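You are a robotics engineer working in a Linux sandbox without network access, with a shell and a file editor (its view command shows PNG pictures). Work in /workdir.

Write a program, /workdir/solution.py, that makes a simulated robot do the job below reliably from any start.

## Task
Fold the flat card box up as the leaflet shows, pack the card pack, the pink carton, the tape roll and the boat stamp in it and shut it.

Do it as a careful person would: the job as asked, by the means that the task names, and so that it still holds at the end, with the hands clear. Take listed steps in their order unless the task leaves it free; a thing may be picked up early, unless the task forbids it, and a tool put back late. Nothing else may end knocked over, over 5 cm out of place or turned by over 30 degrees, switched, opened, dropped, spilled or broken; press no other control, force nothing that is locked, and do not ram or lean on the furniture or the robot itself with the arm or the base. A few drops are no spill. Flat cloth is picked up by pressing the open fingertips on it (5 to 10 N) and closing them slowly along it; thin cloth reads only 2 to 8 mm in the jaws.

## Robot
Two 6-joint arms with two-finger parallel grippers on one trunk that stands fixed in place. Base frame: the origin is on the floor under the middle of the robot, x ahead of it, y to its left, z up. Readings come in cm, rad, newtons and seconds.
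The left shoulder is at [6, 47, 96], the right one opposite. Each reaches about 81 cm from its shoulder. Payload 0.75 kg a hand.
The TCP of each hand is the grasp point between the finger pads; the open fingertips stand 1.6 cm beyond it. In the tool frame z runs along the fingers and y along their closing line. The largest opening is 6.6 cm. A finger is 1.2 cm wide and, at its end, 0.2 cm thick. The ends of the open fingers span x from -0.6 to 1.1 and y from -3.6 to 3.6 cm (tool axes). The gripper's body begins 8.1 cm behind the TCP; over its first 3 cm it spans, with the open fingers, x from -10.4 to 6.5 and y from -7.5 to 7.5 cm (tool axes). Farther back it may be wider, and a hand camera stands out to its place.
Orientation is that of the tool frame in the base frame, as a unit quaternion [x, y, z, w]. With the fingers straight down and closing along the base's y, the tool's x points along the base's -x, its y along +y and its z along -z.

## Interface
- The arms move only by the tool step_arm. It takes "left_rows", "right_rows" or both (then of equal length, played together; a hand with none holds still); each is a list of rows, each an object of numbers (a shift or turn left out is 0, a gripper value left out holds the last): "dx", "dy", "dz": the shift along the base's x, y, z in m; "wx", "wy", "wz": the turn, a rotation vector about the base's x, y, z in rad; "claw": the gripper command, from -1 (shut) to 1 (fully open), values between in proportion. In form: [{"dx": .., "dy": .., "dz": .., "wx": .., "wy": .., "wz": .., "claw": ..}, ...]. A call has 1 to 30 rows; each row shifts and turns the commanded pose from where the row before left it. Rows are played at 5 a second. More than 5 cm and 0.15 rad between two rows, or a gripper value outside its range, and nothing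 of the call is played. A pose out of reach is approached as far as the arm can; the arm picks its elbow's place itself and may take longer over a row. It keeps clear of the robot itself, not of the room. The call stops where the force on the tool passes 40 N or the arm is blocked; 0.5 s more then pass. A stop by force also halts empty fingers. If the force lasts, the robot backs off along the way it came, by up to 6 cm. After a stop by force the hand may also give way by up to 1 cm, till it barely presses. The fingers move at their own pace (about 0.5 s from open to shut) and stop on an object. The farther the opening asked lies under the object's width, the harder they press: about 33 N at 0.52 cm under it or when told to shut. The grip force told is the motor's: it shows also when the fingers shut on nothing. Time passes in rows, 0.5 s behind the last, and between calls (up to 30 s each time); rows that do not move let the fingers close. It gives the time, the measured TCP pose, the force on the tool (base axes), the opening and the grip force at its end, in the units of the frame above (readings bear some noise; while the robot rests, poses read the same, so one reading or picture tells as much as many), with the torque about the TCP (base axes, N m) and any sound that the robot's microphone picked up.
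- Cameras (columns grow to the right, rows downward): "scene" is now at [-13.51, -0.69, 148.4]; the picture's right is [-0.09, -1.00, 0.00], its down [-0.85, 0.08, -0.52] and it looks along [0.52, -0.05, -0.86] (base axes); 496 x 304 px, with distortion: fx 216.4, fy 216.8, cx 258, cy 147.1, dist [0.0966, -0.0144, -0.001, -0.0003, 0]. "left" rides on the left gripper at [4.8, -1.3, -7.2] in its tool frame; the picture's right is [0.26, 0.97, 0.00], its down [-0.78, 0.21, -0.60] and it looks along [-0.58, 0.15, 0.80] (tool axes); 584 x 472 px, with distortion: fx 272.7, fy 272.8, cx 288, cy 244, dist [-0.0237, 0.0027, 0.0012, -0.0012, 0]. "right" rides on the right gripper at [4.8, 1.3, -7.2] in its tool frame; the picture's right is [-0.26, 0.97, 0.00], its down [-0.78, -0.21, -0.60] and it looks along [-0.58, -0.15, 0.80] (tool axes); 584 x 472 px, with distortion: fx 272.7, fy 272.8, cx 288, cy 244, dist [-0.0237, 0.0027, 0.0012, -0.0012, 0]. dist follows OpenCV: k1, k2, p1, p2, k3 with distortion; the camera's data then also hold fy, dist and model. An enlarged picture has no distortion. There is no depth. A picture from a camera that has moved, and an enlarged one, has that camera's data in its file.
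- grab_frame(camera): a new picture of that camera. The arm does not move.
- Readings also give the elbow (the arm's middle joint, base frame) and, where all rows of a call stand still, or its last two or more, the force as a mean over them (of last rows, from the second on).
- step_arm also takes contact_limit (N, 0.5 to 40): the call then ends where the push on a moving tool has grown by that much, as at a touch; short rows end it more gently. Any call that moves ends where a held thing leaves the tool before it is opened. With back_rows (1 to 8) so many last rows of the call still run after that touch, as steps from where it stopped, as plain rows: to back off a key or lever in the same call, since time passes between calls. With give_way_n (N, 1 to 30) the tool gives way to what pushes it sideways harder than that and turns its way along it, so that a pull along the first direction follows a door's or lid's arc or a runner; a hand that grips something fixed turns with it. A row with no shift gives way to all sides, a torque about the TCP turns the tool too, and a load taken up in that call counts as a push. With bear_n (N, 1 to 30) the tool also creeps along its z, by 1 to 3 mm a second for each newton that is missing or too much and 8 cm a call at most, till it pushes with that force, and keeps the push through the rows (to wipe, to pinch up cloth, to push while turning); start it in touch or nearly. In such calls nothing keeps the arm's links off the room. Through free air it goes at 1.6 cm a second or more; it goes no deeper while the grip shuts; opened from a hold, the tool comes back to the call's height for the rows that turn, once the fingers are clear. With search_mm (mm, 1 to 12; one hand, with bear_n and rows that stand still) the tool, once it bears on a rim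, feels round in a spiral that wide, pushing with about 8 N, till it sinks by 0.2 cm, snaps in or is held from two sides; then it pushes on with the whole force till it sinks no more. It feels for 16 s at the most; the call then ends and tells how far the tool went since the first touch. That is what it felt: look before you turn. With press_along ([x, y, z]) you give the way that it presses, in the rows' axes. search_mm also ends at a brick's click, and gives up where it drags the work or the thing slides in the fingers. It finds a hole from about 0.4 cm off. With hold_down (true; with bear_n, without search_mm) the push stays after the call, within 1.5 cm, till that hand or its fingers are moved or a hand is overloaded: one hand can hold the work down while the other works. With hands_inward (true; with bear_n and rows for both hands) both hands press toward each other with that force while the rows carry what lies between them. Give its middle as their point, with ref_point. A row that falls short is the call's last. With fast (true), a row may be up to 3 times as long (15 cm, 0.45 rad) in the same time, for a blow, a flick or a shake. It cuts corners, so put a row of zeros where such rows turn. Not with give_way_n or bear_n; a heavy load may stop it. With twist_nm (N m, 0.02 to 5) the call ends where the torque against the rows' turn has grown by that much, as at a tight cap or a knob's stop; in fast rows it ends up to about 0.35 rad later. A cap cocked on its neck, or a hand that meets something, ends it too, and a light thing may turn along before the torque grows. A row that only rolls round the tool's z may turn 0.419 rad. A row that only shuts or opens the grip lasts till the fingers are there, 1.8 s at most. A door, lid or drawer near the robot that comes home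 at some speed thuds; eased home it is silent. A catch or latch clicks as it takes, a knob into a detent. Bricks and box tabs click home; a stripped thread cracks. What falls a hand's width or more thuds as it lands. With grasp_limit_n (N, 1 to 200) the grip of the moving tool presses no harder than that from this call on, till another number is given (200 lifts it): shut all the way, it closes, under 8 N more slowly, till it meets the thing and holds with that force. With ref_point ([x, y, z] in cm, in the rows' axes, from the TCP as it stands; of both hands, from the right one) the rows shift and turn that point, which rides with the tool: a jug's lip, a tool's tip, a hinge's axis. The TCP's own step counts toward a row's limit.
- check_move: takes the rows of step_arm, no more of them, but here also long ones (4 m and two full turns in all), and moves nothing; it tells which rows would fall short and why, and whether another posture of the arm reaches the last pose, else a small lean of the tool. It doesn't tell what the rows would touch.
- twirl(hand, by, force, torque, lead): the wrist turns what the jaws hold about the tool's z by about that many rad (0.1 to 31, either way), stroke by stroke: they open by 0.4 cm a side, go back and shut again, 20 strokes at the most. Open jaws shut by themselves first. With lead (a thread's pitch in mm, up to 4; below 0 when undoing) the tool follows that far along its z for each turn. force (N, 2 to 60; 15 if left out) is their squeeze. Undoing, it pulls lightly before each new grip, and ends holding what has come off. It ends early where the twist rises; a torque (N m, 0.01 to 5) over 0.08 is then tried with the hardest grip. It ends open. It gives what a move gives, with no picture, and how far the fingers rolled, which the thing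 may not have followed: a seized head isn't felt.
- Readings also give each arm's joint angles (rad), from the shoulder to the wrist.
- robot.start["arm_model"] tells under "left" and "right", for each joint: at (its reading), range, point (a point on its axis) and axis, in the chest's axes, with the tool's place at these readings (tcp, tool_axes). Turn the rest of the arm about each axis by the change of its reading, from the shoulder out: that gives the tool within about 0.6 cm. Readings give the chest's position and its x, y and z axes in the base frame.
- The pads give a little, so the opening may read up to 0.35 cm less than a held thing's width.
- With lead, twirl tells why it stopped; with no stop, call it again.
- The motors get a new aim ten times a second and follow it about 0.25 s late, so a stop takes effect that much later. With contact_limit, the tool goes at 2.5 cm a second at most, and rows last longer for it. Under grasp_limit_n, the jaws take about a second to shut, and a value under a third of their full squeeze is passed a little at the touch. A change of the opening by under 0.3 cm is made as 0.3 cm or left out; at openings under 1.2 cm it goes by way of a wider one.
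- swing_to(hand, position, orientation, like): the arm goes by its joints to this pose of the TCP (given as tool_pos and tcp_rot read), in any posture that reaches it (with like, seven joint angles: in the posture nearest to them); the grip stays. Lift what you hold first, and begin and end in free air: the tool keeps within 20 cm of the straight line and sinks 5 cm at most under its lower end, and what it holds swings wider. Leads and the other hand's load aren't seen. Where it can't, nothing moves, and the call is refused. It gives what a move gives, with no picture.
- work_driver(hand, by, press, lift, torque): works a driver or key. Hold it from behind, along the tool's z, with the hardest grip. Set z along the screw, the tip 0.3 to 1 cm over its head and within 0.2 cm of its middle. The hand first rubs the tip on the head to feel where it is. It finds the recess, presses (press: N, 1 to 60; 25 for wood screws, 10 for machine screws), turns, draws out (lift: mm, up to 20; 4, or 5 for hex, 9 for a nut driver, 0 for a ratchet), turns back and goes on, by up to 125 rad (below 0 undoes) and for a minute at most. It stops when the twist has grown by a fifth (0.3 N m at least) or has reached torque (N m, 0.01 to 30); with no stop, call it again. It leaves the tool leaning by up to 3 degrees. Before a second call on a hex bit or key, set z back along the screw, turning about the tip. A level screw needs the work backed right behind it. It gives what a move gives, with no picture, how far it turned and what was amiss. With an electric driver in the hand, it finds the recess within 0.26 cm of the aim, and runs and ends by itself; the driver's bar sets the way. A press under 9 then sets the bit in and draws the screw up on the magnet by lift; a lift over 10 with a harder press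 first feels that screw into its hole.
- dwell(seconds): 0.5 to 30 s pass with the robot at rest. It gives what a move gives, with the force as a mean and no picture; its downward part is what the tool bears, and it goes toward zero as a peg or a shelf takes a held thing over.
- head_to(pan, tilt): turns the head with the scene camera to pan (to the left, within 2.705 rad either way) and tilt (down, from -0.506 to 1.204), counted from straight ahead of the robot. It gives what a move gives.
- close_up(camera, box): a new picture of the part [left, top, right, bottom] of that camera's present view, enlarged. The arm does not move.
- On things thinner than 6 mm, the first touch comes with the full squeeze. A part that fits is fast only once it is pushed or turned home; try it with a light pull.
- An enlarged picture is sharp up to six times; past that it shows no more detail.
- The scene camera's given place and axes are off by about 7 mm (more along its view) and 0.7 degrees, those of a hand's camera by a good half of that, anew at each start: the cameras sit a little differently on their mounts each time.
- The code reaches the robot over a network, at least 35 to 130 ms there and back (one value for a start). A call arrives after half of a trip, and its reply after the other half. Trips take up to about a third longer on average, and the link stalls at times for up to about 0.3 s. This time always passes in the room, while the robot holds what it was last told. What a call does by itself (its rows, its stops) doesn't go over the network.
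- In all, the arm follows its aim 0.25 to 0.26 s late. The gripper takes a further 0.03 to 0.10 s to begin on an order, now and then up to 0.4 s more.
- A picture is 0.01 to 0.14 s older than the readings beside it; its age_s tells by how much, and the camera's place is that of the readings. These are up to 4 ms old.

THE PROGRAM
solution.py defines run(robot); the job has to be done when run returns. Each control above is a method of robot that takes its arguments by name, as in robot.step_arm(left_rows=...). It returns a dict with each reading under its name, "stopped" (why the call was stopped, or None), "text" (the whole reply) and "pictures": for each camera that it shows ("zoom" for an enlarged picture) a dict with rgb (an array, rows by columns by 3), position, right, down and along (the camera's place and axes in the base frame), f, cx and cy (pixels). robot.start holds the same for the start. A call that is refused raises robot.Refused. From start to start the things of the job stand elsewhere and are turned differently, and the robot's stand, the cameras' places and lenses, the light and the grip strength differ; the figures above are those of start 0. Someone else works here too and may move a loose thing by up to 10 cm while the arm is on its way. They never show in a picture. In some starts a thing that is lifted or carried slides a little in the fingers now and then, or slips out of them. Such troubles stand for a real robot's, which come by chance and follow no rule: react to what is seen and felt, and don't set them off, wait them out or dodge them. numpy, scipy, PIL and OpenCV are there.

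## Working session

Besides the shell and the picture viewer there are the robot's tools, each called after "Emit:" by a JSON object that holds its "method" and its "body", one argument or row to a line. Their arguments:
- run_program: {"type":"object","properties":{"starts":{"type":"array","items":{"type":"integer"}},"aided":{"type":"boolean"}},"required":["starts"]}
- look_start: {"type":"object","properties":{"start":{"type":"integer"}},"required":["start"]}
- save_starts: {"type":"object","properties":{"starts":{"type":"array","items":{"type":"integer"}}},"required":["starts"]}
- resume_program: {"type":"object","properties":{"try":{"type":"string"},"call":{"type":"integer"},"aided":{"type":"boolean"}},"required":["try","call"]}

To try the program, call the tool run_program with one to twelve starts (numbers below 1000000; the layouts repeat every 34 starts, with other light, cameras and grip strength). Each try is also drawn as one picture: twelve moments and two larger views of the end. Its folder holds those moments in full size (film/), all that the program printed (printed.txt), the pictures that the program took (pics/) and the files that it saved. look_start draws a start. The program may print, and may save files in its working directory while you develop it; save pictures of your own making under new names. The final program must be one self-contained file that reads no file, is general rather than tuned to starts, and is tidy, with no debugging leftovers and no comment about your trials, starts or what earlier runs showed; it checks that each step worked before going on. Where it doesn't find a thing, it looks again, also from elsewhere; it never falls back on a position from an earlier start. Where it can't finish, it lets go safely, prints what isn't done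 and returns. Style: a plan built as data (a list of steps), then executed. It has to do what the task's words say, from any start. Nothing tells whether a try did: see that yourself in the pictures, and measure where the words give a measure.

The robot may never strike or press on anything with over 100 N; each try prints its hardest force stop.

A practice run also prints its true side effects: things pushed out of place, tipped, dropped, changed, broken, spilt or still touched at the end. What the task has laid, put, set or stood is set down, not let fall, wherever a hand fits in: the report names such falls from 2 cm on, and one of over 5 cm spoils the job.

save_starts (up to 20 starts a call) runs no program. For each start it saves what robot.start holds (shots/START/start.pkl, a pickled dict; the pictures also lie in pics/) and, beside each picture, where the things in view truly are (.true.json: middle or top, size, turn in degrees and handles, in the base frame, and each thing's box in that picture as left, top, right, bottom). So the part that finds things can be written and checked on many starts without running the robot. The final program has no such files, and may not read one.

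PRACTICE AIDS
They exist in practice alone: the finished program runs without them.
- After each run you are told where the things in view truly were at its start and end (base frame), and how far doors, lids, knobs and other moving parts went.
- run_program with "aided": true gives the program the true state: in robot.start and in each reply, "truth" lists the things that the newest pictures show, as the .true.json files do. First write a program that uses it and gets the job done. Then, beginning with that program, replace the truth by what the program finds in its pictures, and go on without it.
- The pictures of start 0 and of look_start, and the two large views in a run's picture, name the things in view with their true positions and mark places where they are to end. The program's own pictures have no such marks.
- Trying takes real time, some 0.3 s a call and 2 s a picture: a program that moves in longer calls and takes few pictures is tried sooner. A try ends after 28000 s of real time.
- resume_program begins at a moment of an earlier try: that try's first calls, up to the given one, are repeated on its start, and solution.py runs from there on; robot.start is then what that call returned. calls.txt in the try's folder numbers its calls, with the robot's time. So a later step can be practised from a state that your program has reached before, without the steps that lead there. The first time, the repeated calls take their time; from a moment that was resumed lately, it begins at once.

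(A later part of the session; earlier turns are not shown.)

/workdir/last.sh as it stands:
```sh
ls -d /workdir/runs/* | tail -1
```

```bash
cd /workdir; ls; ls dev dev/old; cat bx.sh b.sh lg.sh; wc -l dev/*.py solution.py
```

```text
__pycache__
b.sh
bx.sh
dev
last.sh
lg.sh
mont.py
pics
runs
shots
solution.py
start0
tmp
vis.py
dev:
box.py
cal.py
calib.py
core.py
dbg.py
e.py
fold.py
looks.py
main.py
moves.py
old
pack.py
plan.py
room.py
sight.py
spot.py
steps.py
x.py
y.py

dev/old:
e1.py
e10.py
e11.py
e12.py
e13.py
e14.py
e15.py
e16.py
e17.py
e18.py
e2.py
e3.py
e4.py
e5.py
e6.py
e60.py
e7.py
e8.py
e9.py
ear_roll.py
fold55.py
kin.py
lib0.py
rec.py
steps55.py
v1
x.py
y.py
cd /workdir; ./b.sh core box sight calib room pack spot plan fold moves looks steps main dbg "$@"
cd /workdir; F=""; for n in "$@"; do F="$F dev/$n.py"; done; cat $F > solution.py; python3 -m py_compile solution.py
cat ${1:-$(/workdir/last.sh)}/log.txt | cut -c1-220
   100 dev/box.py
     1 dev/cal.py
   111 dev/calib.py
   260 dev/core.py
    61 dev/dbg.py
    30 dev/e.py
   224 dev/fold.py
   136 dev/looks.py
   114 dev/main.py
   146 dev/moves.py
    62 dev/pack.py
   173 dev/plan.py
    38 dev/room.py
   273 dev/sight.py
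    87 dev/spot.py
   354 dev/steps.py
    78 dev/x.py
    56 dev/y.py
  2139 solution.py
  4443 total
```

```bash
cd /workdir; cat dev/core.py dev/box.py
```

```text
from collections import namedtuple
from contextlib import suppress

import cv2
import numpy as np
from scipy.spatial.distance import cdist
from scipy.spatial.transform import Rotation

UP = np.array([0.0, 0.0, 1.0])
TABLE = 74.0                # height of the table top
DECK_X, DECK_Z = 17.5, 82.5  # front edge and top of the robot's own deck
TIP = 1.6                   # the fingertips stand this far beyond the TCP
OPEN = 6.6
NOWHERE = np.array([[0.0, 0.0, 500.0]])


class Trouble(Exception):
    """A step could not be done as planned."""


def unit(v):
    v = np.asarray(v, float)
    return v / np.linalg.norm(v)


def turn(vector):
    return cv2.Rodrigues(np.asarray(vector, float))[0]


def rotvec(R):
    return Rotation.from_matrix(R).as_rotvec()


def about(axis, degrees):
    return turn(unit(axis) * np.radians(degrees))


def heading(degrees):
    return np.array([np.cos(np.radians(degrees)), np.sin(np.radians(degrees)), 0])


def wrapped(degrees, period=360):
    return (degrees + period / 2) % period - period / 2


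def cross(a, b):
    return np.array([a[1] * b[2] - a[2] * b[1], a[2] * b[0] - a[0] * b[2], a[0] * b[1] - a[1] * b[0]])


def frame(z, y):
    """Tool axes with the fingers along z and the closing line as near to y as may be."""
    z = unit(z)
    y = unit(np.asarray(y, float) - z * np.dot(y, z))
    return np.stack([cross(y, z), y, z], 1)


class Arm:
    """Closed-form kinematics, elbow up and wrist bent one way only.

    Joints: heading, upper arm's elevation, elbow bend, forearm roll, wrist bend, tool roll.
    `errors` holds the joints' offsets, then the shift and the tilt of the arm's foot.
    """
    LOW = np.array([-3.0, 0.165, 0.12, -3.0, 0.2, -3.0])
    HIGH = np.array([3.0, 2.9, 2.85, 3.0, 2.15, 3.0])
    STIFFNESS = np.array([250, 250, 280, 150, 200, 150])    # N m per rad

    def __init__(self, shoulder, lengths, errors=np.zeros(11)):
        self.upper, self.fore, self.hand = lengths
        self.offsets, self.shoulder, self.foot = errors[:6], shoulder + errors[6:9], turn(np.r_[errors[9:11], 0])

    @staticmethod
    def axes(heading, elevation):
        c, s, ce, se = np.cos(heading), np.sin(heading), np.cos(elevation), np.sin(elevation)
        return np.array([[ce * c, ce * s, se], [-s, c, 0], [-se * c, -se * s, ce]])

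    def joints(self, p, R):
        _, y, z = R.T @ self.foot
        a, b, w = self.upper, self.fore, (p - self.shoulder) @ self.foot - z * self.hand
        d, heading, slope = np.linalg.norm(w), np.arctan2(w[1], w[0]), np.arctan2(w[2], np.hypot(w[0], w[1]))
        up, down = np.arccos(np.clip([(a * a + d * d - b * b) / (2 * a * d), (b * b + d * d - a * a) / (2 * b * d)], -1, 1))
        f, s, n = self.axes(heading, slope - down)
        roll, bend = np.arctan2(z @ s, -z @ n), np.arccos(min(1.0, z @ f))
        pin = s * np.cos(roll) + n * np.sin(roll)
        return np.array([heading, slope + up, up + down, roll, bend, np.arctan2(cross(pin, y) @ z, pin @ y)]) - self.offsets

    def links(self, q):
        """Elbow, wrist, TCP and tool axes."""
        q = q + self.offsets
        elbow = self.shoulder + self.upper * self.foot @ self.axes(q[0], q[1])[0]
        f, s, n = self.axes(q[0], q[1] - q[2]) @ self.foot.T
        z = np.cos(q[4]) * f + np.sin(q[4]) * (s * np.sin(q[3]) - n * np.cos(q[3]))
        pin = s * np.cos(q[3]) + n * np.sin(q[3])
        y = pin * np.cos(q[5]) + cross(z, pin) * np.sin(q[5])
        wrist = elbow + self.fore * f
        return elbow, wrist, wrist + self.hand * z, np.array([cross(y, z), y, z]).T

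    def pose(self, q):
        return self.links(q)[2:]

    def give(self, q, force):
        """How far (cm) the command has to lie beyond the fingertips for them to push with this force (N)."""
        def tips(q):
            p, R = self.pose(q)
            return p + TIP * R[:, 2]
        J = np.array([(tips(q + d) - tips(q)) / 0.1 for d in np.eye(6) * 1e-3]).T
        return 100 * J @ (J.T @ force / self.STIFFNESS)

    def slack(self, q):
        return min((q - self.LOW).min(), (self.HIGH - q).min())

    def balls(self, q, width):
        """Spheres (x, y, z, radius) round the gripper and forearm; the first two are the fingertips."""
        elbow, wrist, p, R = self.links(q)
        half = width / 2
        tool = np.array([(0, s * (half + y), z, r) for y, z, r in
                         ((0.3, 0.8, 0.6), (0.7, -1.2, 1.0), (1.2, -3.6, 1.6), (1.1, -6.3, 1.8)) for s in (-1, 1)]
                        + [(-0.3, y, -9.4, 2.3) for y in (-5.6, -2.8, 0, 2.8, 5.6)]
                        + [(-5, 0, -11, 2.2), (-8.3, 0, -10.6, 2.9), (5, 0, -8.3, 1.9), (6, 0, -11, 2.3),
                           (0, 0, -13, 3), (0, 0, -17, 3)])
        tool[:, :3] = p + tool[:, :3] @ R.T
        return np.vstack([tool] + [np.r_[wrist + (elbow - wrist) * t, 3.5] for t in np.linspace(0, 1, 6)])


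def between(way, step, swing):
    """Poses along straight legs through the waypoints (position, axes, opening)."""
    for (p, R, w), (goal, G, w1) in zip(way, way[1:]):
        shift, spin = goal - p, rotvec(G @ R.T)
        n = int(max(1, np.ceil(np.linalg.norm(shift) / step), np.ceil(np.linalg.norm(spin) / swing)))
        for t in np.arange(1, n + 1) / n:
            yield p + shift * t, turn(spin * t) @ R, w + (w1 - w) * t


class Hand:
    """One arm with its gripper.

    `motors` is the arm as it is read and commanded, `arm` as it truly stands.
    Commands lead the wanted pose by the joints' friction and sag, and by `push` against a resistance.
    """

    def __init__(self, bot, side, model):
        self.bot, self.side = bot, side
        points = np.vstack([model["point"][1::2], model["tcp"]]) + bot.last["chest position"]
        self.build = points[0], np.linalg.norm(np.diff(points, axis=0), axis=1)
        self.motors = self.arm = Arm(*self.build)
        self.errors = np.zeros(17)
        self.sag = np.radians([0, 0.9, -0.5, 0, 0, 0])
        self.band = np.radians([0.15, 0.7, 0.35, 0.2, 0.25, 0.2])
        self.doubt = np.array([np.diag(np.radians([0.3, band]) ** 2) for band in (0.1, 0.25, 0.15, 0.1, 0.1, 0.1)])
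        self.restart()
        self.learnt_at = self.q

    def correct(self, errors):
        """Take these errors of the arm (11) and of its camera's mount (6) into account from now on."""
        self.errors, self.arm = errors, Arm(*self.build, errors)
        self.aim = (*self.pose, self.aim[2])

    def restart(self):
        """Go on from the measured pose after a call that has moved the command by itself."""
        self.aim, self.play, self.push, self.lost = (*self.pose, self.opening), np.zeros(6), np.zeros(6), True
        self.command = self.motors.pose(self.q + self.sag)

    @property
    def reading(self):
        last = self.bot.last
        return np.array(last[self.side + "_tool_pos"], float), Rotation.from_quat(last[self.side + "_tcp_rot"]).as_matrix()

    @property
    def q(self):
        return self.motors.joints(*self.reading)

    @property
    def pose(self):
        return self.arm.pose(self.q)

    @property
    def balls(self):
        return self.arm.balls(self.q, self.opening)

    @property
    def opening(self):
        return self.bot.last[self.side + "_gripper_width"]

    @property
    def grip(self):
        return self.bot.last[self.side + "_finger_force"]

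    @property
    def force(self):
        return np.array(self.bot.last[self.side + "_force"], float)

    def rows(self, poses):
        """The rows that lead through these poses; the hand takes it that they will be played."""
        q, (c, C), play, rows = self.arm.joints(*self.aim[:2]), self.command, self.play, []
        for p, R, width in poses:
            goal = self.arm.joints(p, R)
            if self.arm.slack(goal) < -0.05 or np.abs(goal - q).max() > 1.0:
                raise Trouble(f"the {self.side} arm can't get to {np.round(p)}")
            play, q = np.clip(play + (goal - q) / 0.002, -1, 1), goal
            a, A = self.motors.pose(q + self.band * play + self.sag + self.push)
            d = np.r_[(a - c) / 100, rotvec(A @ C.T)]
            n = int(np.ceil(max(np.linalg.norm(d[:3]) / 0.049, np.linalg.norm(d[3:]) / 0.147, 1e-6)))
            row = dict(zip(("dx", "dy", "dz", "wx", "wy", "wz"), map(float, d / n)))
            rows += [dict(row, claw=float(np.clip(2 * width / OPEN - 1, -1, 1)))] * n
            c, C = a, A
        self.command, self.aim, self.play = (c, C), (p, R, width), play
        return rows

    def play_rows(self, poses, free, **options):
        if free:
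            self.push = np.zeros(6)
        rows = self.rows(poses)
        for i in range(0, len(rows), 30):
            stopped = self.bot.call("step_arm", **{self.side + "_rows": rows[i:i + 30]}, **options)["stopped"]
            if stopped:
                self.restart()
                return stopped
        if free:
            self.learn()
        return None

    def learn(self):
        """Update sag and friction band of each joint from where a move through free air has ended."""
        q = self.q
        if self.lost:
            self.command, self.lost = self.motors.pose(q + self.sag + self.band * self.play), False
        self.doubt[:, 0, 0] += np.radians(0.05 + 1.0 * np.abs(q - self.learnt_at).max()) ** 2
        h = np.c_[np.ones(6), self.play]
        gain = np.einsum("jab,jb->ja", self.doubt, h)
        gain /= (gain * h).sum(1, keepdims=True) + np.radians(0.12) ** 2
        lead = self.motors.joints(*self.command) - q
        self.band = np.clip(self.band + gain[:, 1] * (lead - self.sag - self.band * self.play), 0, np.radians(1.3))
        self.sag = lead - self.band * self.play
        self.doubt -= np.einsum("ja,jb,jbc->jac", gain, h, self.doubt)
        self.aim, self.learnt_at = (*self.pose, self.aim[2]), q

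    def move(self, way, step=3.0, swing=0.11, free=False, **options):
        """Straight legs through the waypoints; returns why it was stopped, if it was."""
        return self.play_rows(between([self.aim] + list(way), step, swing), free, **options)


class Bot:
    """The robot, and what it has found out about the room."""

    def __init__(self, robot, models):
        self.robot, self.last, self.clicks = robot, robot.start, 0
        self.hands = self.left, self.right = [Hand(self, side, models[side]) for side in ("left", "right")]
        self.wide, self.scene_shift, self.scene_turn = None, np.zeros(3), np.eye(3)
        self.inward, self.edge, self.things = UP, 0.0, NOWHERE
        self.box = self.board = self.board_home = None
        self.locked, self.packed = False, set()

    def other(self, hand):
        return self.left if hand is self.right else self.right

    def call(self, name, **arguments):
        reply = getattr(self.robot, name)(**arguments)
        if "left_tool_pos" in reply:
            self.last = reply
        self.clicks += reply.get("text", "").count("click")
        return reply


# ---------------------------------------------------------------- the card box

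CARD = 0.28                 # thickness of the card
HALF_U, HALF_V, WALL = 8.65, 6.66, 4.32


def oblong(u0, u1, v0, v1):
    return [(u0, v0), (u1, v0), (u1, v1), (u0, v1)]


def blank():
    """Panels of the flat blank: parent, a point of the crease, outward direction and outline.

    u runs along the front wall to the right, v from the front wall to the lid.
    """
    tab = [(-8.0, -15.85), (-6.35, -15.85), (-6.35, -16.15), (-2.9, -16.15), (-2.9, -15.85)]
    panels = {
        "floor": (None, (0, 0), (0, 0), oblong(-HALF_U, HALF_U, -HALF_V, HALF_V)),
        "front wall": ("floor", (0, -HALF_V), (0, -1), oblong(-8.75, 8.75, -10.96, -HALF_V)),
        "wall top": ("front wall", (0, -10.96), (0, -1), oblong(-8.3, 8.3, -11.64, -10.96)),
        "inner wall": ("wall top", (0, -11.64), (0, -1),
                       [(-8.3, -11.64)] + tab + [(-u, v) for u, v in tab[::-1]] + [(8.3, -11.64)]),
        "back wall": ("floor", (0, HALF_V), (0, 1), oblong(-HALF_U, HALF_U, HALF_V, 10.98)),
        "lid": ("back wall", (0, 10.98), (0, 1), oblong(-8.21, 8.21, 10.98, 23.25)),
        "lid flap": ("lid", (0, 23.25), (0, 1), [(-7.75, 23.25), (7.75, 23.25), (6.55, 26.7), (-6.55, 26.7)]),
    }
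    right = {
        "side": ("floor", (HALF_U, 0), (1, 0), oblong(HALF_U, 12.98, -6.31, 6.31)),
        "front ear": ("side", (10.85, -6.31), (0, -1),
                      [(8.93, -6.31), (8.93, -12), (11.8, -12), (12.78, -10), (12.78, -6.31)]),
        "back ear": ("side", (10.85, 6.31), (0, 1),
                     [(8.93, 6.31), (12.78, 6.31), (12.78, 9.4), (11.8, 11.35), (8.93, 11.35)]),
        "lid wing": ("lid", (8.21, 17.1), (1, 0), [(8.21, 11.6), (8.9, 11.8), (9.6, 12.3), (10.3, 13.05), (11.0, 14.2),
                                                   (11.7, 15.5), (11.7, 21.3), (8.21, 22.6)]),
    }
    for hand, sign in (("right", 1), ("left", -1)):
        for name, (parent, crease, out, outline) in right.items():
            panels[f"{hand} {name}"] = (f"{hand} side" if parent == "side" else parent, (sign * crease[0], crease[1]),
                                        (sign * out[0], out[1]), [(sign * u, v) for u, v in outline][::sign])
    return {name: (parent, np.r_[crease, 0.0], np.r_[out, 0.0], np.c_[outline, np.zeros(len(outline))])
            for name, (parent, crease, out, outline) in panels.items()}


PANELS = blank()
CREASES = [name for name in PANELS if name != "floor"]


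def spread(outline, step):
    """Points over a panel and along its rim."""
    low, high = outline.min(0), outline.max(0)
    grid = [(u, v) for u in np.arange(low[0] + step / 2, high[0], step) for v in np.arange(low[1] + step / 2, high[1], step)]
    inner = [(u, v, 0) for u, v in grid if cv2.pointPolygonTest(outline[:, :2].astype(np.float32), (u, v), False) > 0]
    rim = [a + (b - a) * t for a, b in zip(outline, np.roll(outline, -1, 0))
           for t in np.arange(0, 1, step / max(step, np.linalg.norm(b - a)))]
    return np.array(inner + rim)


DOTS = {name: spread(panel[3], 1.5) for name, panel in PANELS.items()}


class Box:
    """Where the floor's middle is, how its axes lie, and the angle of each crease in degrees."""

    def __init__(self, middle, axes, angles=None):
        self.middle, self.axes = np.array(middle, float), np.array(axes, float)
        self.angles = dict(dict.fromkeys(CREASES, 0.0), **(angles or {}))

    @property
    def yaw(self):
        return np.degrees(np.arctan2(self.axes[1, 0], self.axes[0, 0]))

    def folded(self, angles):
        return Box(self.middle, self.axes, dict(self.angles, **angles))

    def moved(self, middle, yaw):
        return Box(middle, about(UP, yaw), self.angles)

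    def place(self, name):
        """Rotation and shift that take a panel's points from the flat blank to the room."""
        parent, crease, out, _ = PANELS[name]
        if parent is None:
            return self.axes, self.middle
        R, t = self.place(parent)
        F = about(cross(out, UP), self.angles[name])
        return R @ F, t + R @ (crease - F @ crease)

    def point(self, name, u, v, w=0.0):
        R, t = self.place(name)
        return R @ (u, v, w) + t

    def hinge(self, name):
        """The crease's middle, the way the panel would point unfolded, and the way it folds to."""
        parent, crease, out, _ = PANELS[name]
        R, t = self.place(parent)
        return R @ crease + t, R @ out, R[:, 2]

    def dots(self, names=PANELS):
        return np.vstack([DOTS[name] @ R.T + t for name in names for R, t in [self.place(name)]])
```

```bash
cd /workdir; cat dev/main.py dev/steps.py
```

```text
# ---------------------------------------------------------------- the plan

# Where the box stands for a step: its middle's distance from the table's edge and along it, and its yaw from the edge.
Station = namedtuple("Station", "inset along yaw play")
EAR_OVER_EDGE = Station(7.8, 19.0, -7, 1.0)
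SIDES_ON_TABLE = Station(12.0, 19.5, -5, 2.0)
SQUARE = Station(14.1, 21.2, -5, 2.0)
ASKEW = Station(18.4, 17.0, 77, 2.0)
FRONT_OVER_EDGE = Station(10.5, 23.5, 23, 1.5)
FACING = Station(11.5, 23.3, 28, 2.5)

# `shapes` are the angles that a step may leave, the wanted ones first; `check` tells whether it has worked.
Step = namedtuple("Step", "what station action arguments shapes loose check")
SIDES, LID = ("right side", "left side"), ("back wall", "lid")
ROLLED = {"front wall": 89, "wall top": 82, "inner wall": 97, "right side": 89, "left side": 89, "right front ear": 89.5, "left front ear": 89.5}
SPRUNG = [dict(zip(FRONT, angles)) for angles in ((50, 45, 60), (48, 35, 8))]
SHUT = [dict(zip(LID + ("lid flap",), angles)) for angles in ((88, 89, 89), (77, 54, 70), (46, 45, 60))]


def reached(**least):
    return lambda bot: all(bot.box.angles[name.replace("_", " ")] > angle for name, angle in least.items())


def folding(what, station, action, side, name, rest, least, loose, *more):
    return Step(f"{what} the {name}", station, action, (side, name, *more), [{name: rest}], loose + (name,), reached(**{name: least}))


def packing(name):
    return Step(f"pack the {name}", FACING, pack, (name,), [{}], (), lambda bot: name in bot.packed)


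def lid_down(least):
    return lambda bot: bot.box.angles["back wall"] > 82 and bot.box.angles["back wall"] + bot.box.angles["lid"] > least


PLAN = [
    Step("lift the right side", EAR_OVER_EDGE, start_side, (), [{"right side": 50}], SIDES[:1], reached(right_side=35)),
    Step("lift the left side", SIDES_ON_TABLE, start_left_side, (), [{"left side": 25}], SIDES, reached(left_side=15)),
    folding("stand up", SQUARE, press_side, "right", "right side", 82, 72, SIDES),
    folding("stand up", SQUARE, press_side, "left", "left side", 82, 72, SIDES),
    folding("fold in", SQUARE, fold_ear, "right", "right front ear", 90, 72, SIDES),
    folding("fold in", SQUARE, fold_ear, "left", "left back ear", 90, 72, SIDES),
    folding("fold in", ASKEW, fold_ear, "right", "left front ear", 90, 72, SIDES),
    folding("fold in", ASKEW, fold_ear, "left", "right back ear", 90, 72, SIDES),
    Step("roll the front wall and lock its tabs", FRONT_OVER_EDGE, roll_front, (), [ROLLED] + SPRUNG, FRONT,
         lambda bot: bot.locked and bot.box.angles["front wall"] > 80),
    Step("raise the back wall", FACING, raise_back, (), [{"back wall": 29, "lid": 19}], LID, reached(back_wall=18)),
    folding("bend", FACING, bend, "left", "left lid wing", 68, 50, LID, 130),
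    folding("bend", FACING, bend, "left", "right lid wing", 68, 50, LID, 130),
    folding("crease", FACING, crease, "left", "left lid wing", 92, 82, LID),
    folding("crease", FACING, crease, "left", "right lid wing", 92, 82, LID),
    folding("bend", FACING, bend, "left", "lid flap", 58, 45, LID, 120),
    *map(packing, GOODS),
    Step("put the board back", None, return_board, (), [{}], (), board_is_home),
    Step("shut the lid", FACING, shut, (), SHUT, LID + ("lid flap",), lid_down(168)),
    Step("press the lid home", None, press_lid, (), [{"back wall": 90, "lid": 90}], LID, lid_down(177)),
]


def bring(bot, station):
    """Move the box to a station."""
    along = cross(bot.inward, UP)
    middle = bot.inward * (bot.edge + station.inset) + along * station.along + UP * (TABLE + CARD / 2)
    for _ in range(5):
        box = bot.box
        goal = fitted_in(bot, box.moved(middle, np.degrees(np.arctan2(along[1], along[0])) + station.yaw))
        if max(np.linalg.norm(goal.middle - box.middle), abs(wrapped(goal.yaw - box.yaw)) / 4) < station.play:
            return
        log('  bring', goal.middle, goal.yaw)  # dbg
        attempt(bot, carry if max(box.angles[name] for name in SIDES) > 35 else slide, goal)
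        look(bot, [goal, box], () if bot.locked else SIDES)
        note_room(bot)
    raise Trouble("the box can't be brought to where the hands can work on it")


def attempt(bot, action, *arguments):
    """Do something; if it goes wrong, get the hands clear and say what happened."""
    try:
        action(bot, *arguments)
    except (Trouble, bot.robot.Refused) as trouble:
        print(f"{action.__name__}: {trouble}")
        log('  TROUBLE', trouble)  # dbg
        let_go(bot)
        return False
    return True


def perform(bot, step, tries=4):
    for _ in range(tries):
        if step.check(bot):
            return
        log('STEP', step.what, bot.n)  # dbg
        if step.station:
            bring(bot, step.station)
        attempt(bot, step.action, *step.arguments)
        look(bot, [bot.box.folded(shape) for shape in step.shapes] + [bot.box] * any(step.shapes), step.loose)
    if not step.check(bot):
        raise Trouble("it has failed again and again")


def run(robot):
    bot, left_to_do = Bot(robot, robot.start["arm_model"]), list(PLAN)
    try:
        if not any(attempt(bot, survey) for _ in range(3)):
            raise Trouble("the flat box can't be measured")
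        while left_to_do:
            perform(bot, left_to_do[0])
            left_to_do.pop(0)
        print("The box is folded, packed and shut.")
    except (Trouble, robot.Refused) as trouble:
        let_go(bot)
        print(f"Stopped: {trouble}. Not done: " + "; ".join(step.what for step in left_to_do))


# ---------------------------------------------------------------- the steps

def slide(bot, goal):
    """Both hands bear on the flat blank and draw it over the table."""
    box, ways = bot.box, {}
    states = [box.moved(box.middle + (goal.middle - box.middle) * t, box.yaw + wrapped(goal.yaw - box.yaw) * t) for t in np.linspace(0, 1, 15)]
    for hand, spot, spin in ((bot.left, (-2, 16), 0), (bot.right, (4, 0), 120)):
        ways[hand] = [at(point, natural(hand, point, spin)) for state in states for point in [state.point("floor", *spot, CARD / 2)]]
        hover(hand, ways[hand][0], box)
    confirm(bot)
    draw(bot, ways, 6)


def carry(bot, goal):
    """One hand takes a raised wall and leads the box by it, all the way or as far as it can."""
    box = bot.box
    states, keep = passage(bot, box, goal.middle, goal.yaw), Keep([box], PANELS)
    walls = [name for name in ("right side", "left side") if box.angles[name] > 35]
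    for count in (len(states), len(states) // 2 + 1, 2):
        options = [(cost + crowding(swept, bot.other(hand).balls), hand, make(*setting))
                   for hand in bot.hands for name in walls for make in [wall_stroke(name, -1, states[:count])]
                   for cost, setting, swept in rate(hand, make, skews(40), keep)[:1]]
        if options:
            break
    else:
        raise Trouble("there is no room to move the box")
    cost, hand, way = min(options, key=lambda option: option[0])
    log('   carry', hand.side, cost, count, len(states), [(round(o[0], 2), o[1].side) for o in options])  # dbg
    hover(hand, way[0], box)
    confirm(bot)
    alight(hand, way[0])
    lead(hand, way[1:3])
    if not 0.1 < hand.opening < 0.7:
        raise Trouble("the wall isn't in the jaws")
    lead(hand, way[3:])
    rise(hand)


def pinned(hand, make, settings, keep, box, panel, spots, what, pin_keep=None):
    """Choose a stroke and a hold for the other hand, set the hold, and bring the hand to the stroke's start."""
    holder, hold = hand.bot.other(hand), pin_stroke(box, panel)
    setting, spot = best_pair(rate(hand, make, settings, keep),
                              rate(holder, hold, pin_settings(spots), pin_keep or Keep([box])), what)
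    way = make(*setting)
    hover(hand, way[0], box)
    hover(holder, hold(*spot)[0], box)
    confirm(hand.bot)
    pin(holder, hold(*spot)[0])
    alight(hand, way[0])
    return setting, way


def start_side(bot):
    box = bot.box
    _, way = pinned(bot.right, start_stroke(box), skews(30), Keep([box], PANELS), box, "floor", [(0, -2, 4), (0, 2, 5), (0.02, -6, 4)],
                    "lift the right side")
    lead(bot.right, way[1:])
    rise(bot.right)
    rise(bot.left)


def start_left_side(bot):
    box = bot.box
    angle = box.angles["right side"]
    up = [hinged(box, "left side", a).folded({"right side": angle - a * 0.2}) for a in (0, 10, 20, 30, 40, 47, 53, 45, 37, 29)]
    down = [hinged(box, "left side", a) for a in (20, 10, 0)]
    setting, way = pinned(bot.right, wall_stroke("right side", -1.5, up + down), skews(40), Keep([box], PANELS), box, "left side",
                          [(0, -11, v) for v in (0, 4, -4)], "lift the left side", Keep(up[:8:2]))
    lead(bot.right, way[1:2 + len(up)], 1.5)
    shot(bot)  # dbg
    rise(bot.left)
    lead(bot.right, way[2 + len(up):], 1.5)
    rise(bot.right)


def press_side(bot, side, name):
    box, hand = bot.box, getattr(bot, side)
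    sign = 1 if "left" in name else -1
    settings = [(abs(skew) / 100 + abs(last - 20) / 200 + abs(first - 25) / 200 + abs(along) / 100, (along, first, last, skew, flip))
                for along in (-3, 0, 3) for first in (15, 30) for last in (10, 25) for skew in range(-30, 31, 15) for flip in (1, -1)]
    _, way = pinned(hand, press_stroke(box, name, 4.33), settings, Keep([box], PANELS), box, "floor",
                    [(0, sign * 3, v) for v in (-4, 0, 4)], "fold the " + name)
    out = box.hinge(name)[1]
    urge(hand, way[1:])
    bear(hand, 22, unit(-UP - 0.4 * out))
    shot(bot)  # dbg
    p, R = hand.pose
    lead(hand, [(p + UP * z + out * x, R, 4.0) for x, z in ((1, 3), (3, 5), (3, 9))], 2.0, True)
    rise(bot.other(hand))


def ear_spots(name):
    u, v = (-1 if "right" in name else 1), (1 if "front" in name else -1)
    return [(0, u * a, v * b) for a, b in ((4, 3), (0, 3), (4, -2))] + [(0.05, u * a, v * b) for a, b in ((5, 10), (0, 10), (5, 14))]


EAR_SETTINGS = [(abs(skew) / 100 + abs(last) / 100, (skew, last, flip))
                for skew in range(-30, 31, 10) for last in (-10, 0, 10) for flip in (1, -1)]


def fold_ear(bot, side, name):
    box, hand = bot.box, getattr(bot, side)
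    _, way = pinned(hand, ear_stroke(box, name), EAR_SETTINGS, Keep([box], (name, PANELS[name][0])), box, "floor", ear_spots(name), "fold the " + name)
    urge(hand, way[1:-2], 0.03)
    ease(hand)
    lead(hand, way[-2:])
    shot(bot)  # dbg
    p, R, _ = way[-1]
    lead(hand, [(p, R, 2.0), (p + UP * 5, R, 2.0)], 1.5)
    rise(hand, 3)
    rise(bot.other(hand))


ROLL_SETTINGS = [(abs(skew - 20) / 100 + abs(u - 1) / 100 + abs(first - 30) / 200, (u, first, last, skew, flip))
                 for u in (0, 2) for first in (20, 30) for last in (0, 15) for skew in (10, 20, 30) for flip in (1, -1)]
ROLL_SPOTS = [(abs(v) / 30, u, v) for u in (-4, 0) for v in (0, 2)]
CLICK_SETTINGS = [(abs(u + 6) / 30 + tilt / 200 + abs(np.sin(np.radians(spin))) / 5, (u, tilt, toward, spin))
                  for u in (-7, -6, -5) for tilt in (15, 25, 35) for toward in (150, 180, 210) for spin in range(0, 360, 30)]


def roll_front(bot):
    """The right hand rolls the wall and pinches its tabs over their slots; the left one presses them home."""
    box, left, right = bot.box, bot.left, bot.right
    _, way = pinned(right, roll_stroke(box), ROLL_SETTINGS, Keep([box], FRONT), box, "floor", ROLL_SPOTS, "roll the front wall")
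    urge(right, way[1:-3], 0.04)
    for _ in range(2):
        ease(right)
        urge(right, way[-3:-2], 0.02)
        ease(right)
        knead(right, way[-2:])
        if right.opening < 1.15:
            break
    else:
        raise Trouble("the inner wall doesn't go down")
    ease(right)
    rise(left, 6, UP)
    V = box.axes[:, 1]
    rolled = Box(box.middle + V * ((right.pose[0] - box.middle) @ V + 6.38), box.axes, dict(box.angles, **dict.fromkeys(FRONT, 90)))
    press = click_stroke(rolled)
    spot, = press(*choose(left, press, CLICK_SETTINGS, Keep([rolled], PANELS), "press the tabs home"))
    hover(left, spot, rolled, 3)
    clicks = bot.clicks
    pin(left, spot, 12)
    p, R = right.pose
    knead(right, [(p, R, 2.5)])
    if bot.clicks == clicks:
        raise Trouble("the tabs didn't click")
    bot.locked = True
    lead(right, [(p + UP * 0.5, R, 2.5), (p + UP * 5, R, 2.5)], 1.5)
    rise(right, 3)
    rise(left)


FLOOR_SPOTS = [(abs(v - 2) / 40, u, v) for u in (-3, 0, 3) for v in (-2, 0, 2, 4)]
LIFT_SETTINGS = [(abs(skew) / 100 + abs(along) / 50, (along, skew, flip)) for along in (-3, 0, 3) for skew in range(-45, 46, 15) for flip in (1, -1)]


def bend_settings(name):
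    if "wing" in name:
        sign = 1 if "right" in name else -1
        return [(abs(skew - 65) / 100 + abs(lid) / 100, (-1.7 * sign, skew * sign, flip, lid))
                for skew in (45, 55, 65, 75) for flip in (1, -1) for lid in (0, 20)]
    return [(abs(skew) / 200 + abs(lid) / 100, (along, skew, flip, lid))
            for along in (-3, 0, 3) for skew in range(-60, 61, 15) for flip in (1, -1) for lid in (0, -20)]


def in_air(bot, hand, box, make, settings, keep, what, pin_keep=None):
    holder, hold = bot.other(hand), pin_stroke(box, "floor")
    setting, spot = best_pair(rate(hand, make, settings, keep), rate(holder, hold, pin_settings(FLOOR_SPOTS), pin_keep or Keep([box])), what)
    way = make(*setting)
    travel(hand, backed(way[0], 2), box)
    hover(holder, hold(*spot)[0], box)
    confirm(bot)
    pin(holder, hold(*spot)[0])
    settle(hand, way[0])
    lead(hand, way[1:3], 1.2)
    knead(hand, way[3:-2])
    shot(bot)  # dbg
    lead(hand, way[-2:], 1.2)
    rise(hand, 3)
    rise(holder)


def raise_back(bot):
    """One hand tips the tray so that the other can take the lid's end."""
    box = bot.box
    tip, lift = wall_stroke("front wall", 0, [box, tipped(box, 10), tipped(box, 21), tipped(box, 10), box]), lift_stroke(box)
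    keep = Keep([box], PANELS)
    held, lifted = best_pair(rate(bot.right, tip, skews(40), keep), rate(bot.left, lift, LIFT_SETTINGS, keep), "raise the back wall")
    hold, way = tip(*held), lift(*lifted)
    travel(bot.left, backed(way[0], 2), box)
    hover(bot.right, hold[0], box)
    confirm(bot)
    alight(bot.right, hold[0])
    lead(bot.right, hold[1:5])
    shot(bot)  # dbg
    lead(bot.left, way[:2], 1.5)
    lead(bot.right, hold[5:7])
    lead(bot.left, way[2:7], 1.5)
    shot(bot)  # dbg
    lead(bot.left, way[7:], 1.5)
    lead(bot.right, hold[7:])
    rise(bot.right)


def bend(bot, side, name, last):
    box, hand = bot.box, getattr(bot, side)
    in_air(bot, hand, box, bend_stroke(box, name, last), bend_settings(name), Keep([box], PANELS), "fold the " + name)


def pinch_settings(name):
    if "wing" in name:
        sign = 1 if "right" in name else -1
        return [(abs(skew - 80) / 100, (-1.7 * sign, skew * sign, flip, 3.2, 0)) for skew in (60, 70, 80, 90) for flip in (1, -1)]
    return [(abs(skew) / 200 + (upright - 70) / 100, (along, skew, flip, 3.6, upright))
            for along in (-3, 0, 3) for skew in range(-45, 46, 15) for flip in (1, -1) for upright in (70, 80, 90)]


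def crease(bot, side, name):
    box, hand = bot.box, getattr(bot, side)
    in_air(bot, hand, box, pinch_stroke(box, name), pinch_settings(name), Keep([box], PANELS), "crease the " + name)


SHUT_SETTINGS = [(abs(skew) / 100 + abs(u) / 50, (u, skew, flip)) for u in (-2, 0) for skew in range(-30, 31, 15) for flip in (1, -1)]
TUCK_SETTINGS = [(abs(skew) / 100 + abs(lean - 45) / 100 + abs(u) / 50, (u, lean, skew, flip))
                 for u in (0, 2) for lean in (35, 45) for skew in range(-30, 31, 15) for flip in (1, -1)]


def shut(bot):
    box = bot.box
    left, right = bot.left, bot.right
    push, tuck = shut_stroke(box), tuck_stroke(box)
    pushed, tucked = best_pair(rate(left, push, SHUT_SETTINGS, Keep([box.folded({"back wall": 0, "lid": 0})], PANELS)),
                               rate(right, tuck, TUCK_SETTINGS, Keep([box, box.folded({"back wall": 90, "lid": 50})], PANELS)), "shut the lid")
    way, front = push(*pushed), tuck(*tucked)
    travel(left, way[0], box)
    hover(right, front[0], box)
    confirm(bot)
    pin(right, front[0], 12)
    settle(left, way[0])
    first = -len(TUCK) - 2
    lead(left, way[1:first + 1], 1.2)
    shot(bot)  # dbg
    p, R = right.pose
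    lead(right, [backed((p, R, 1.2), d) for d in (0.2, 1, 5)], 3.0, True)
    settle(right, front[2])
    urge_both(bot, way[first:-2], front[3:])
    shot(bot)  # dbg
    urge(left, way[-2:-1])
    ease(right)
    lead(right, [backed(right.aim, 1), backed(right.aim, 6)], 2.0, True)
    urge(left, way[-1:])
    shot(bot)  # dbg
    ease(left)
    rise(left)


LID_SPOTS = [(abs(u) / 30, u, 21.3) for u in (0, 3)]


def press_lid(bot):
    """The fingertips push the lid's front home."""
    box = bot.box.folded({"back wall": 90, "lid": 90})
    press = pin_stroke(box, "lid")
    spot, = press(*choose(bot.right, press, pin_settings(LID_SPOTS), Keep([box], PANELS), "press the lid home"))
    spot = shifted((*spot[:2], 2.0), UP * CARD)
    hover(bot.right, spot, bot.box)
    confirm(bot)
    alight(bot.right, shifted(spot, UP * 2))
    bear(bot.right, 10)
    shot(bot)  # dbg
    rise(bot.right)


def drag(bot, hand, good, shift):
    make = drag_stroke(good, shift)
    way = make(*choose(hand, make, DRAG_SETTINGS, Keep([bot.box]), "draw the " + good.name))
    hover(hand, way[0], bot.box, 4)
    if good.name in GOODS and sighted(Shot(hand).view(), good)[0] < 0.5:
        raise Trouble(f"the {good.name} has moved")
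    draw(bot, {hand: way}, 4)


def set_down(hand, pose):
    """Lower a held thing till it is at the pose or rests on something, and open the jaws."""
    held = (*pose[:2], 0.0)
    lead(hand, [shifted(held, UP * 2.4)], 2.0, True)
    settle(hand, shifted(held, UP * 2.2))
    for height in (1.5, 0.8, 0.3, -0.1):
        lead(hand, [shifted(held, UP * height)])
        if hand.pose[0][2] - hand.aim[0][2] > 0.5:
            break
    ease(hand)
    knead(hand, [(*hand.pose, pose[2])], 3)


def pack(bot, name):
    """Put a thing at its place in the box; one that is out of easy reach is first drawn nearer."""
    box, keep = bot.box, Keep([bot.box], PANELS)
    for _ in range(3):
        good = find_good(bot, name)
        options = [(cost, hand, setting) for hand in bot.hands
                   for cost, setting, _ in rate(hand, take_stroke(good, box), take_settings(name), keep)[:1]]
        hand = min(bot.hands, key=lambda hand: np.linalg.norm(hand.arm.shoulder - good.foot))
        toward = (hand.arm.shoulder - good.foot) * (1, 1, 0)
        far = np.linalg.norm(toward) - 57.5
        log('   options', [(round(c, 2), h.side, s) for c, h, s in options], far)  # dbg
        if far < 2 or any(cost < 0.7 for cost, _, _ in options):
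            break
        drag(bot, hand, good, unit(toward) * far)
    if not options:
        raise Trouble(f"there is no room to take the {name}")
    _, hand, setting = min(options, key=lambda option: option[0])
    travel(hand, take_stroke(good, box)(*setting)[0], box)
    score, good = sighted(Shot(hand).view(5), good)
    note_good(bot, None, score, good)  # dbg
    if score < 0.68:
        raise Trouble(f"the {name} has moved")
    way = take_stroke(good, box)(*setting)
    alight(hand, way[1])
    knead(hand, [(*way[1][:2], 0.0)], 3)
    if abs(hand.opening - good.width(setting[0])) > 0.5:
        raise Trouble(f"the {name} isn't in the jaws")
    over = [(*pose[:2], 0.0) for pose in way[2:-2]]
    lead(hand, over, 2.0, True)
    try:
        confirm(bot)
    except Trouble:
        lead(hand, over[::-1], 2.0, True)
        set_down(hand, way[1])
        raise
    set_down(hand, way[-2])
    lead(hand, way[-1:], 1.5, True)
    score, good = sighted(Shot(hand).view(5), Good(name, box.point("floor", *GOODS[name][1], CARD / 2), good.yaw + spin_to_place(good, box, *setting)), 2.0)
    note_good(bot, None, score, good)  # dbg
    if score < 0.55:
        raise Trouble(f"the {name} isn't at its place")
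    bot.packed.add(name)


def return_board(bot):
    """Push the board back if it came along with a thing that was drawn nearer."""
    park(bot)
    board = find_board(bot)
    if not board_is_home(bot):
        drag(bot, bot.right, board, bot.board_home.foot - board.foot)
        park(bot)
        find_board(bot)


def board_is_home(bot):
    return np.linalg.norm(bot.board.foot - bot.board_home.foot) < 2
```

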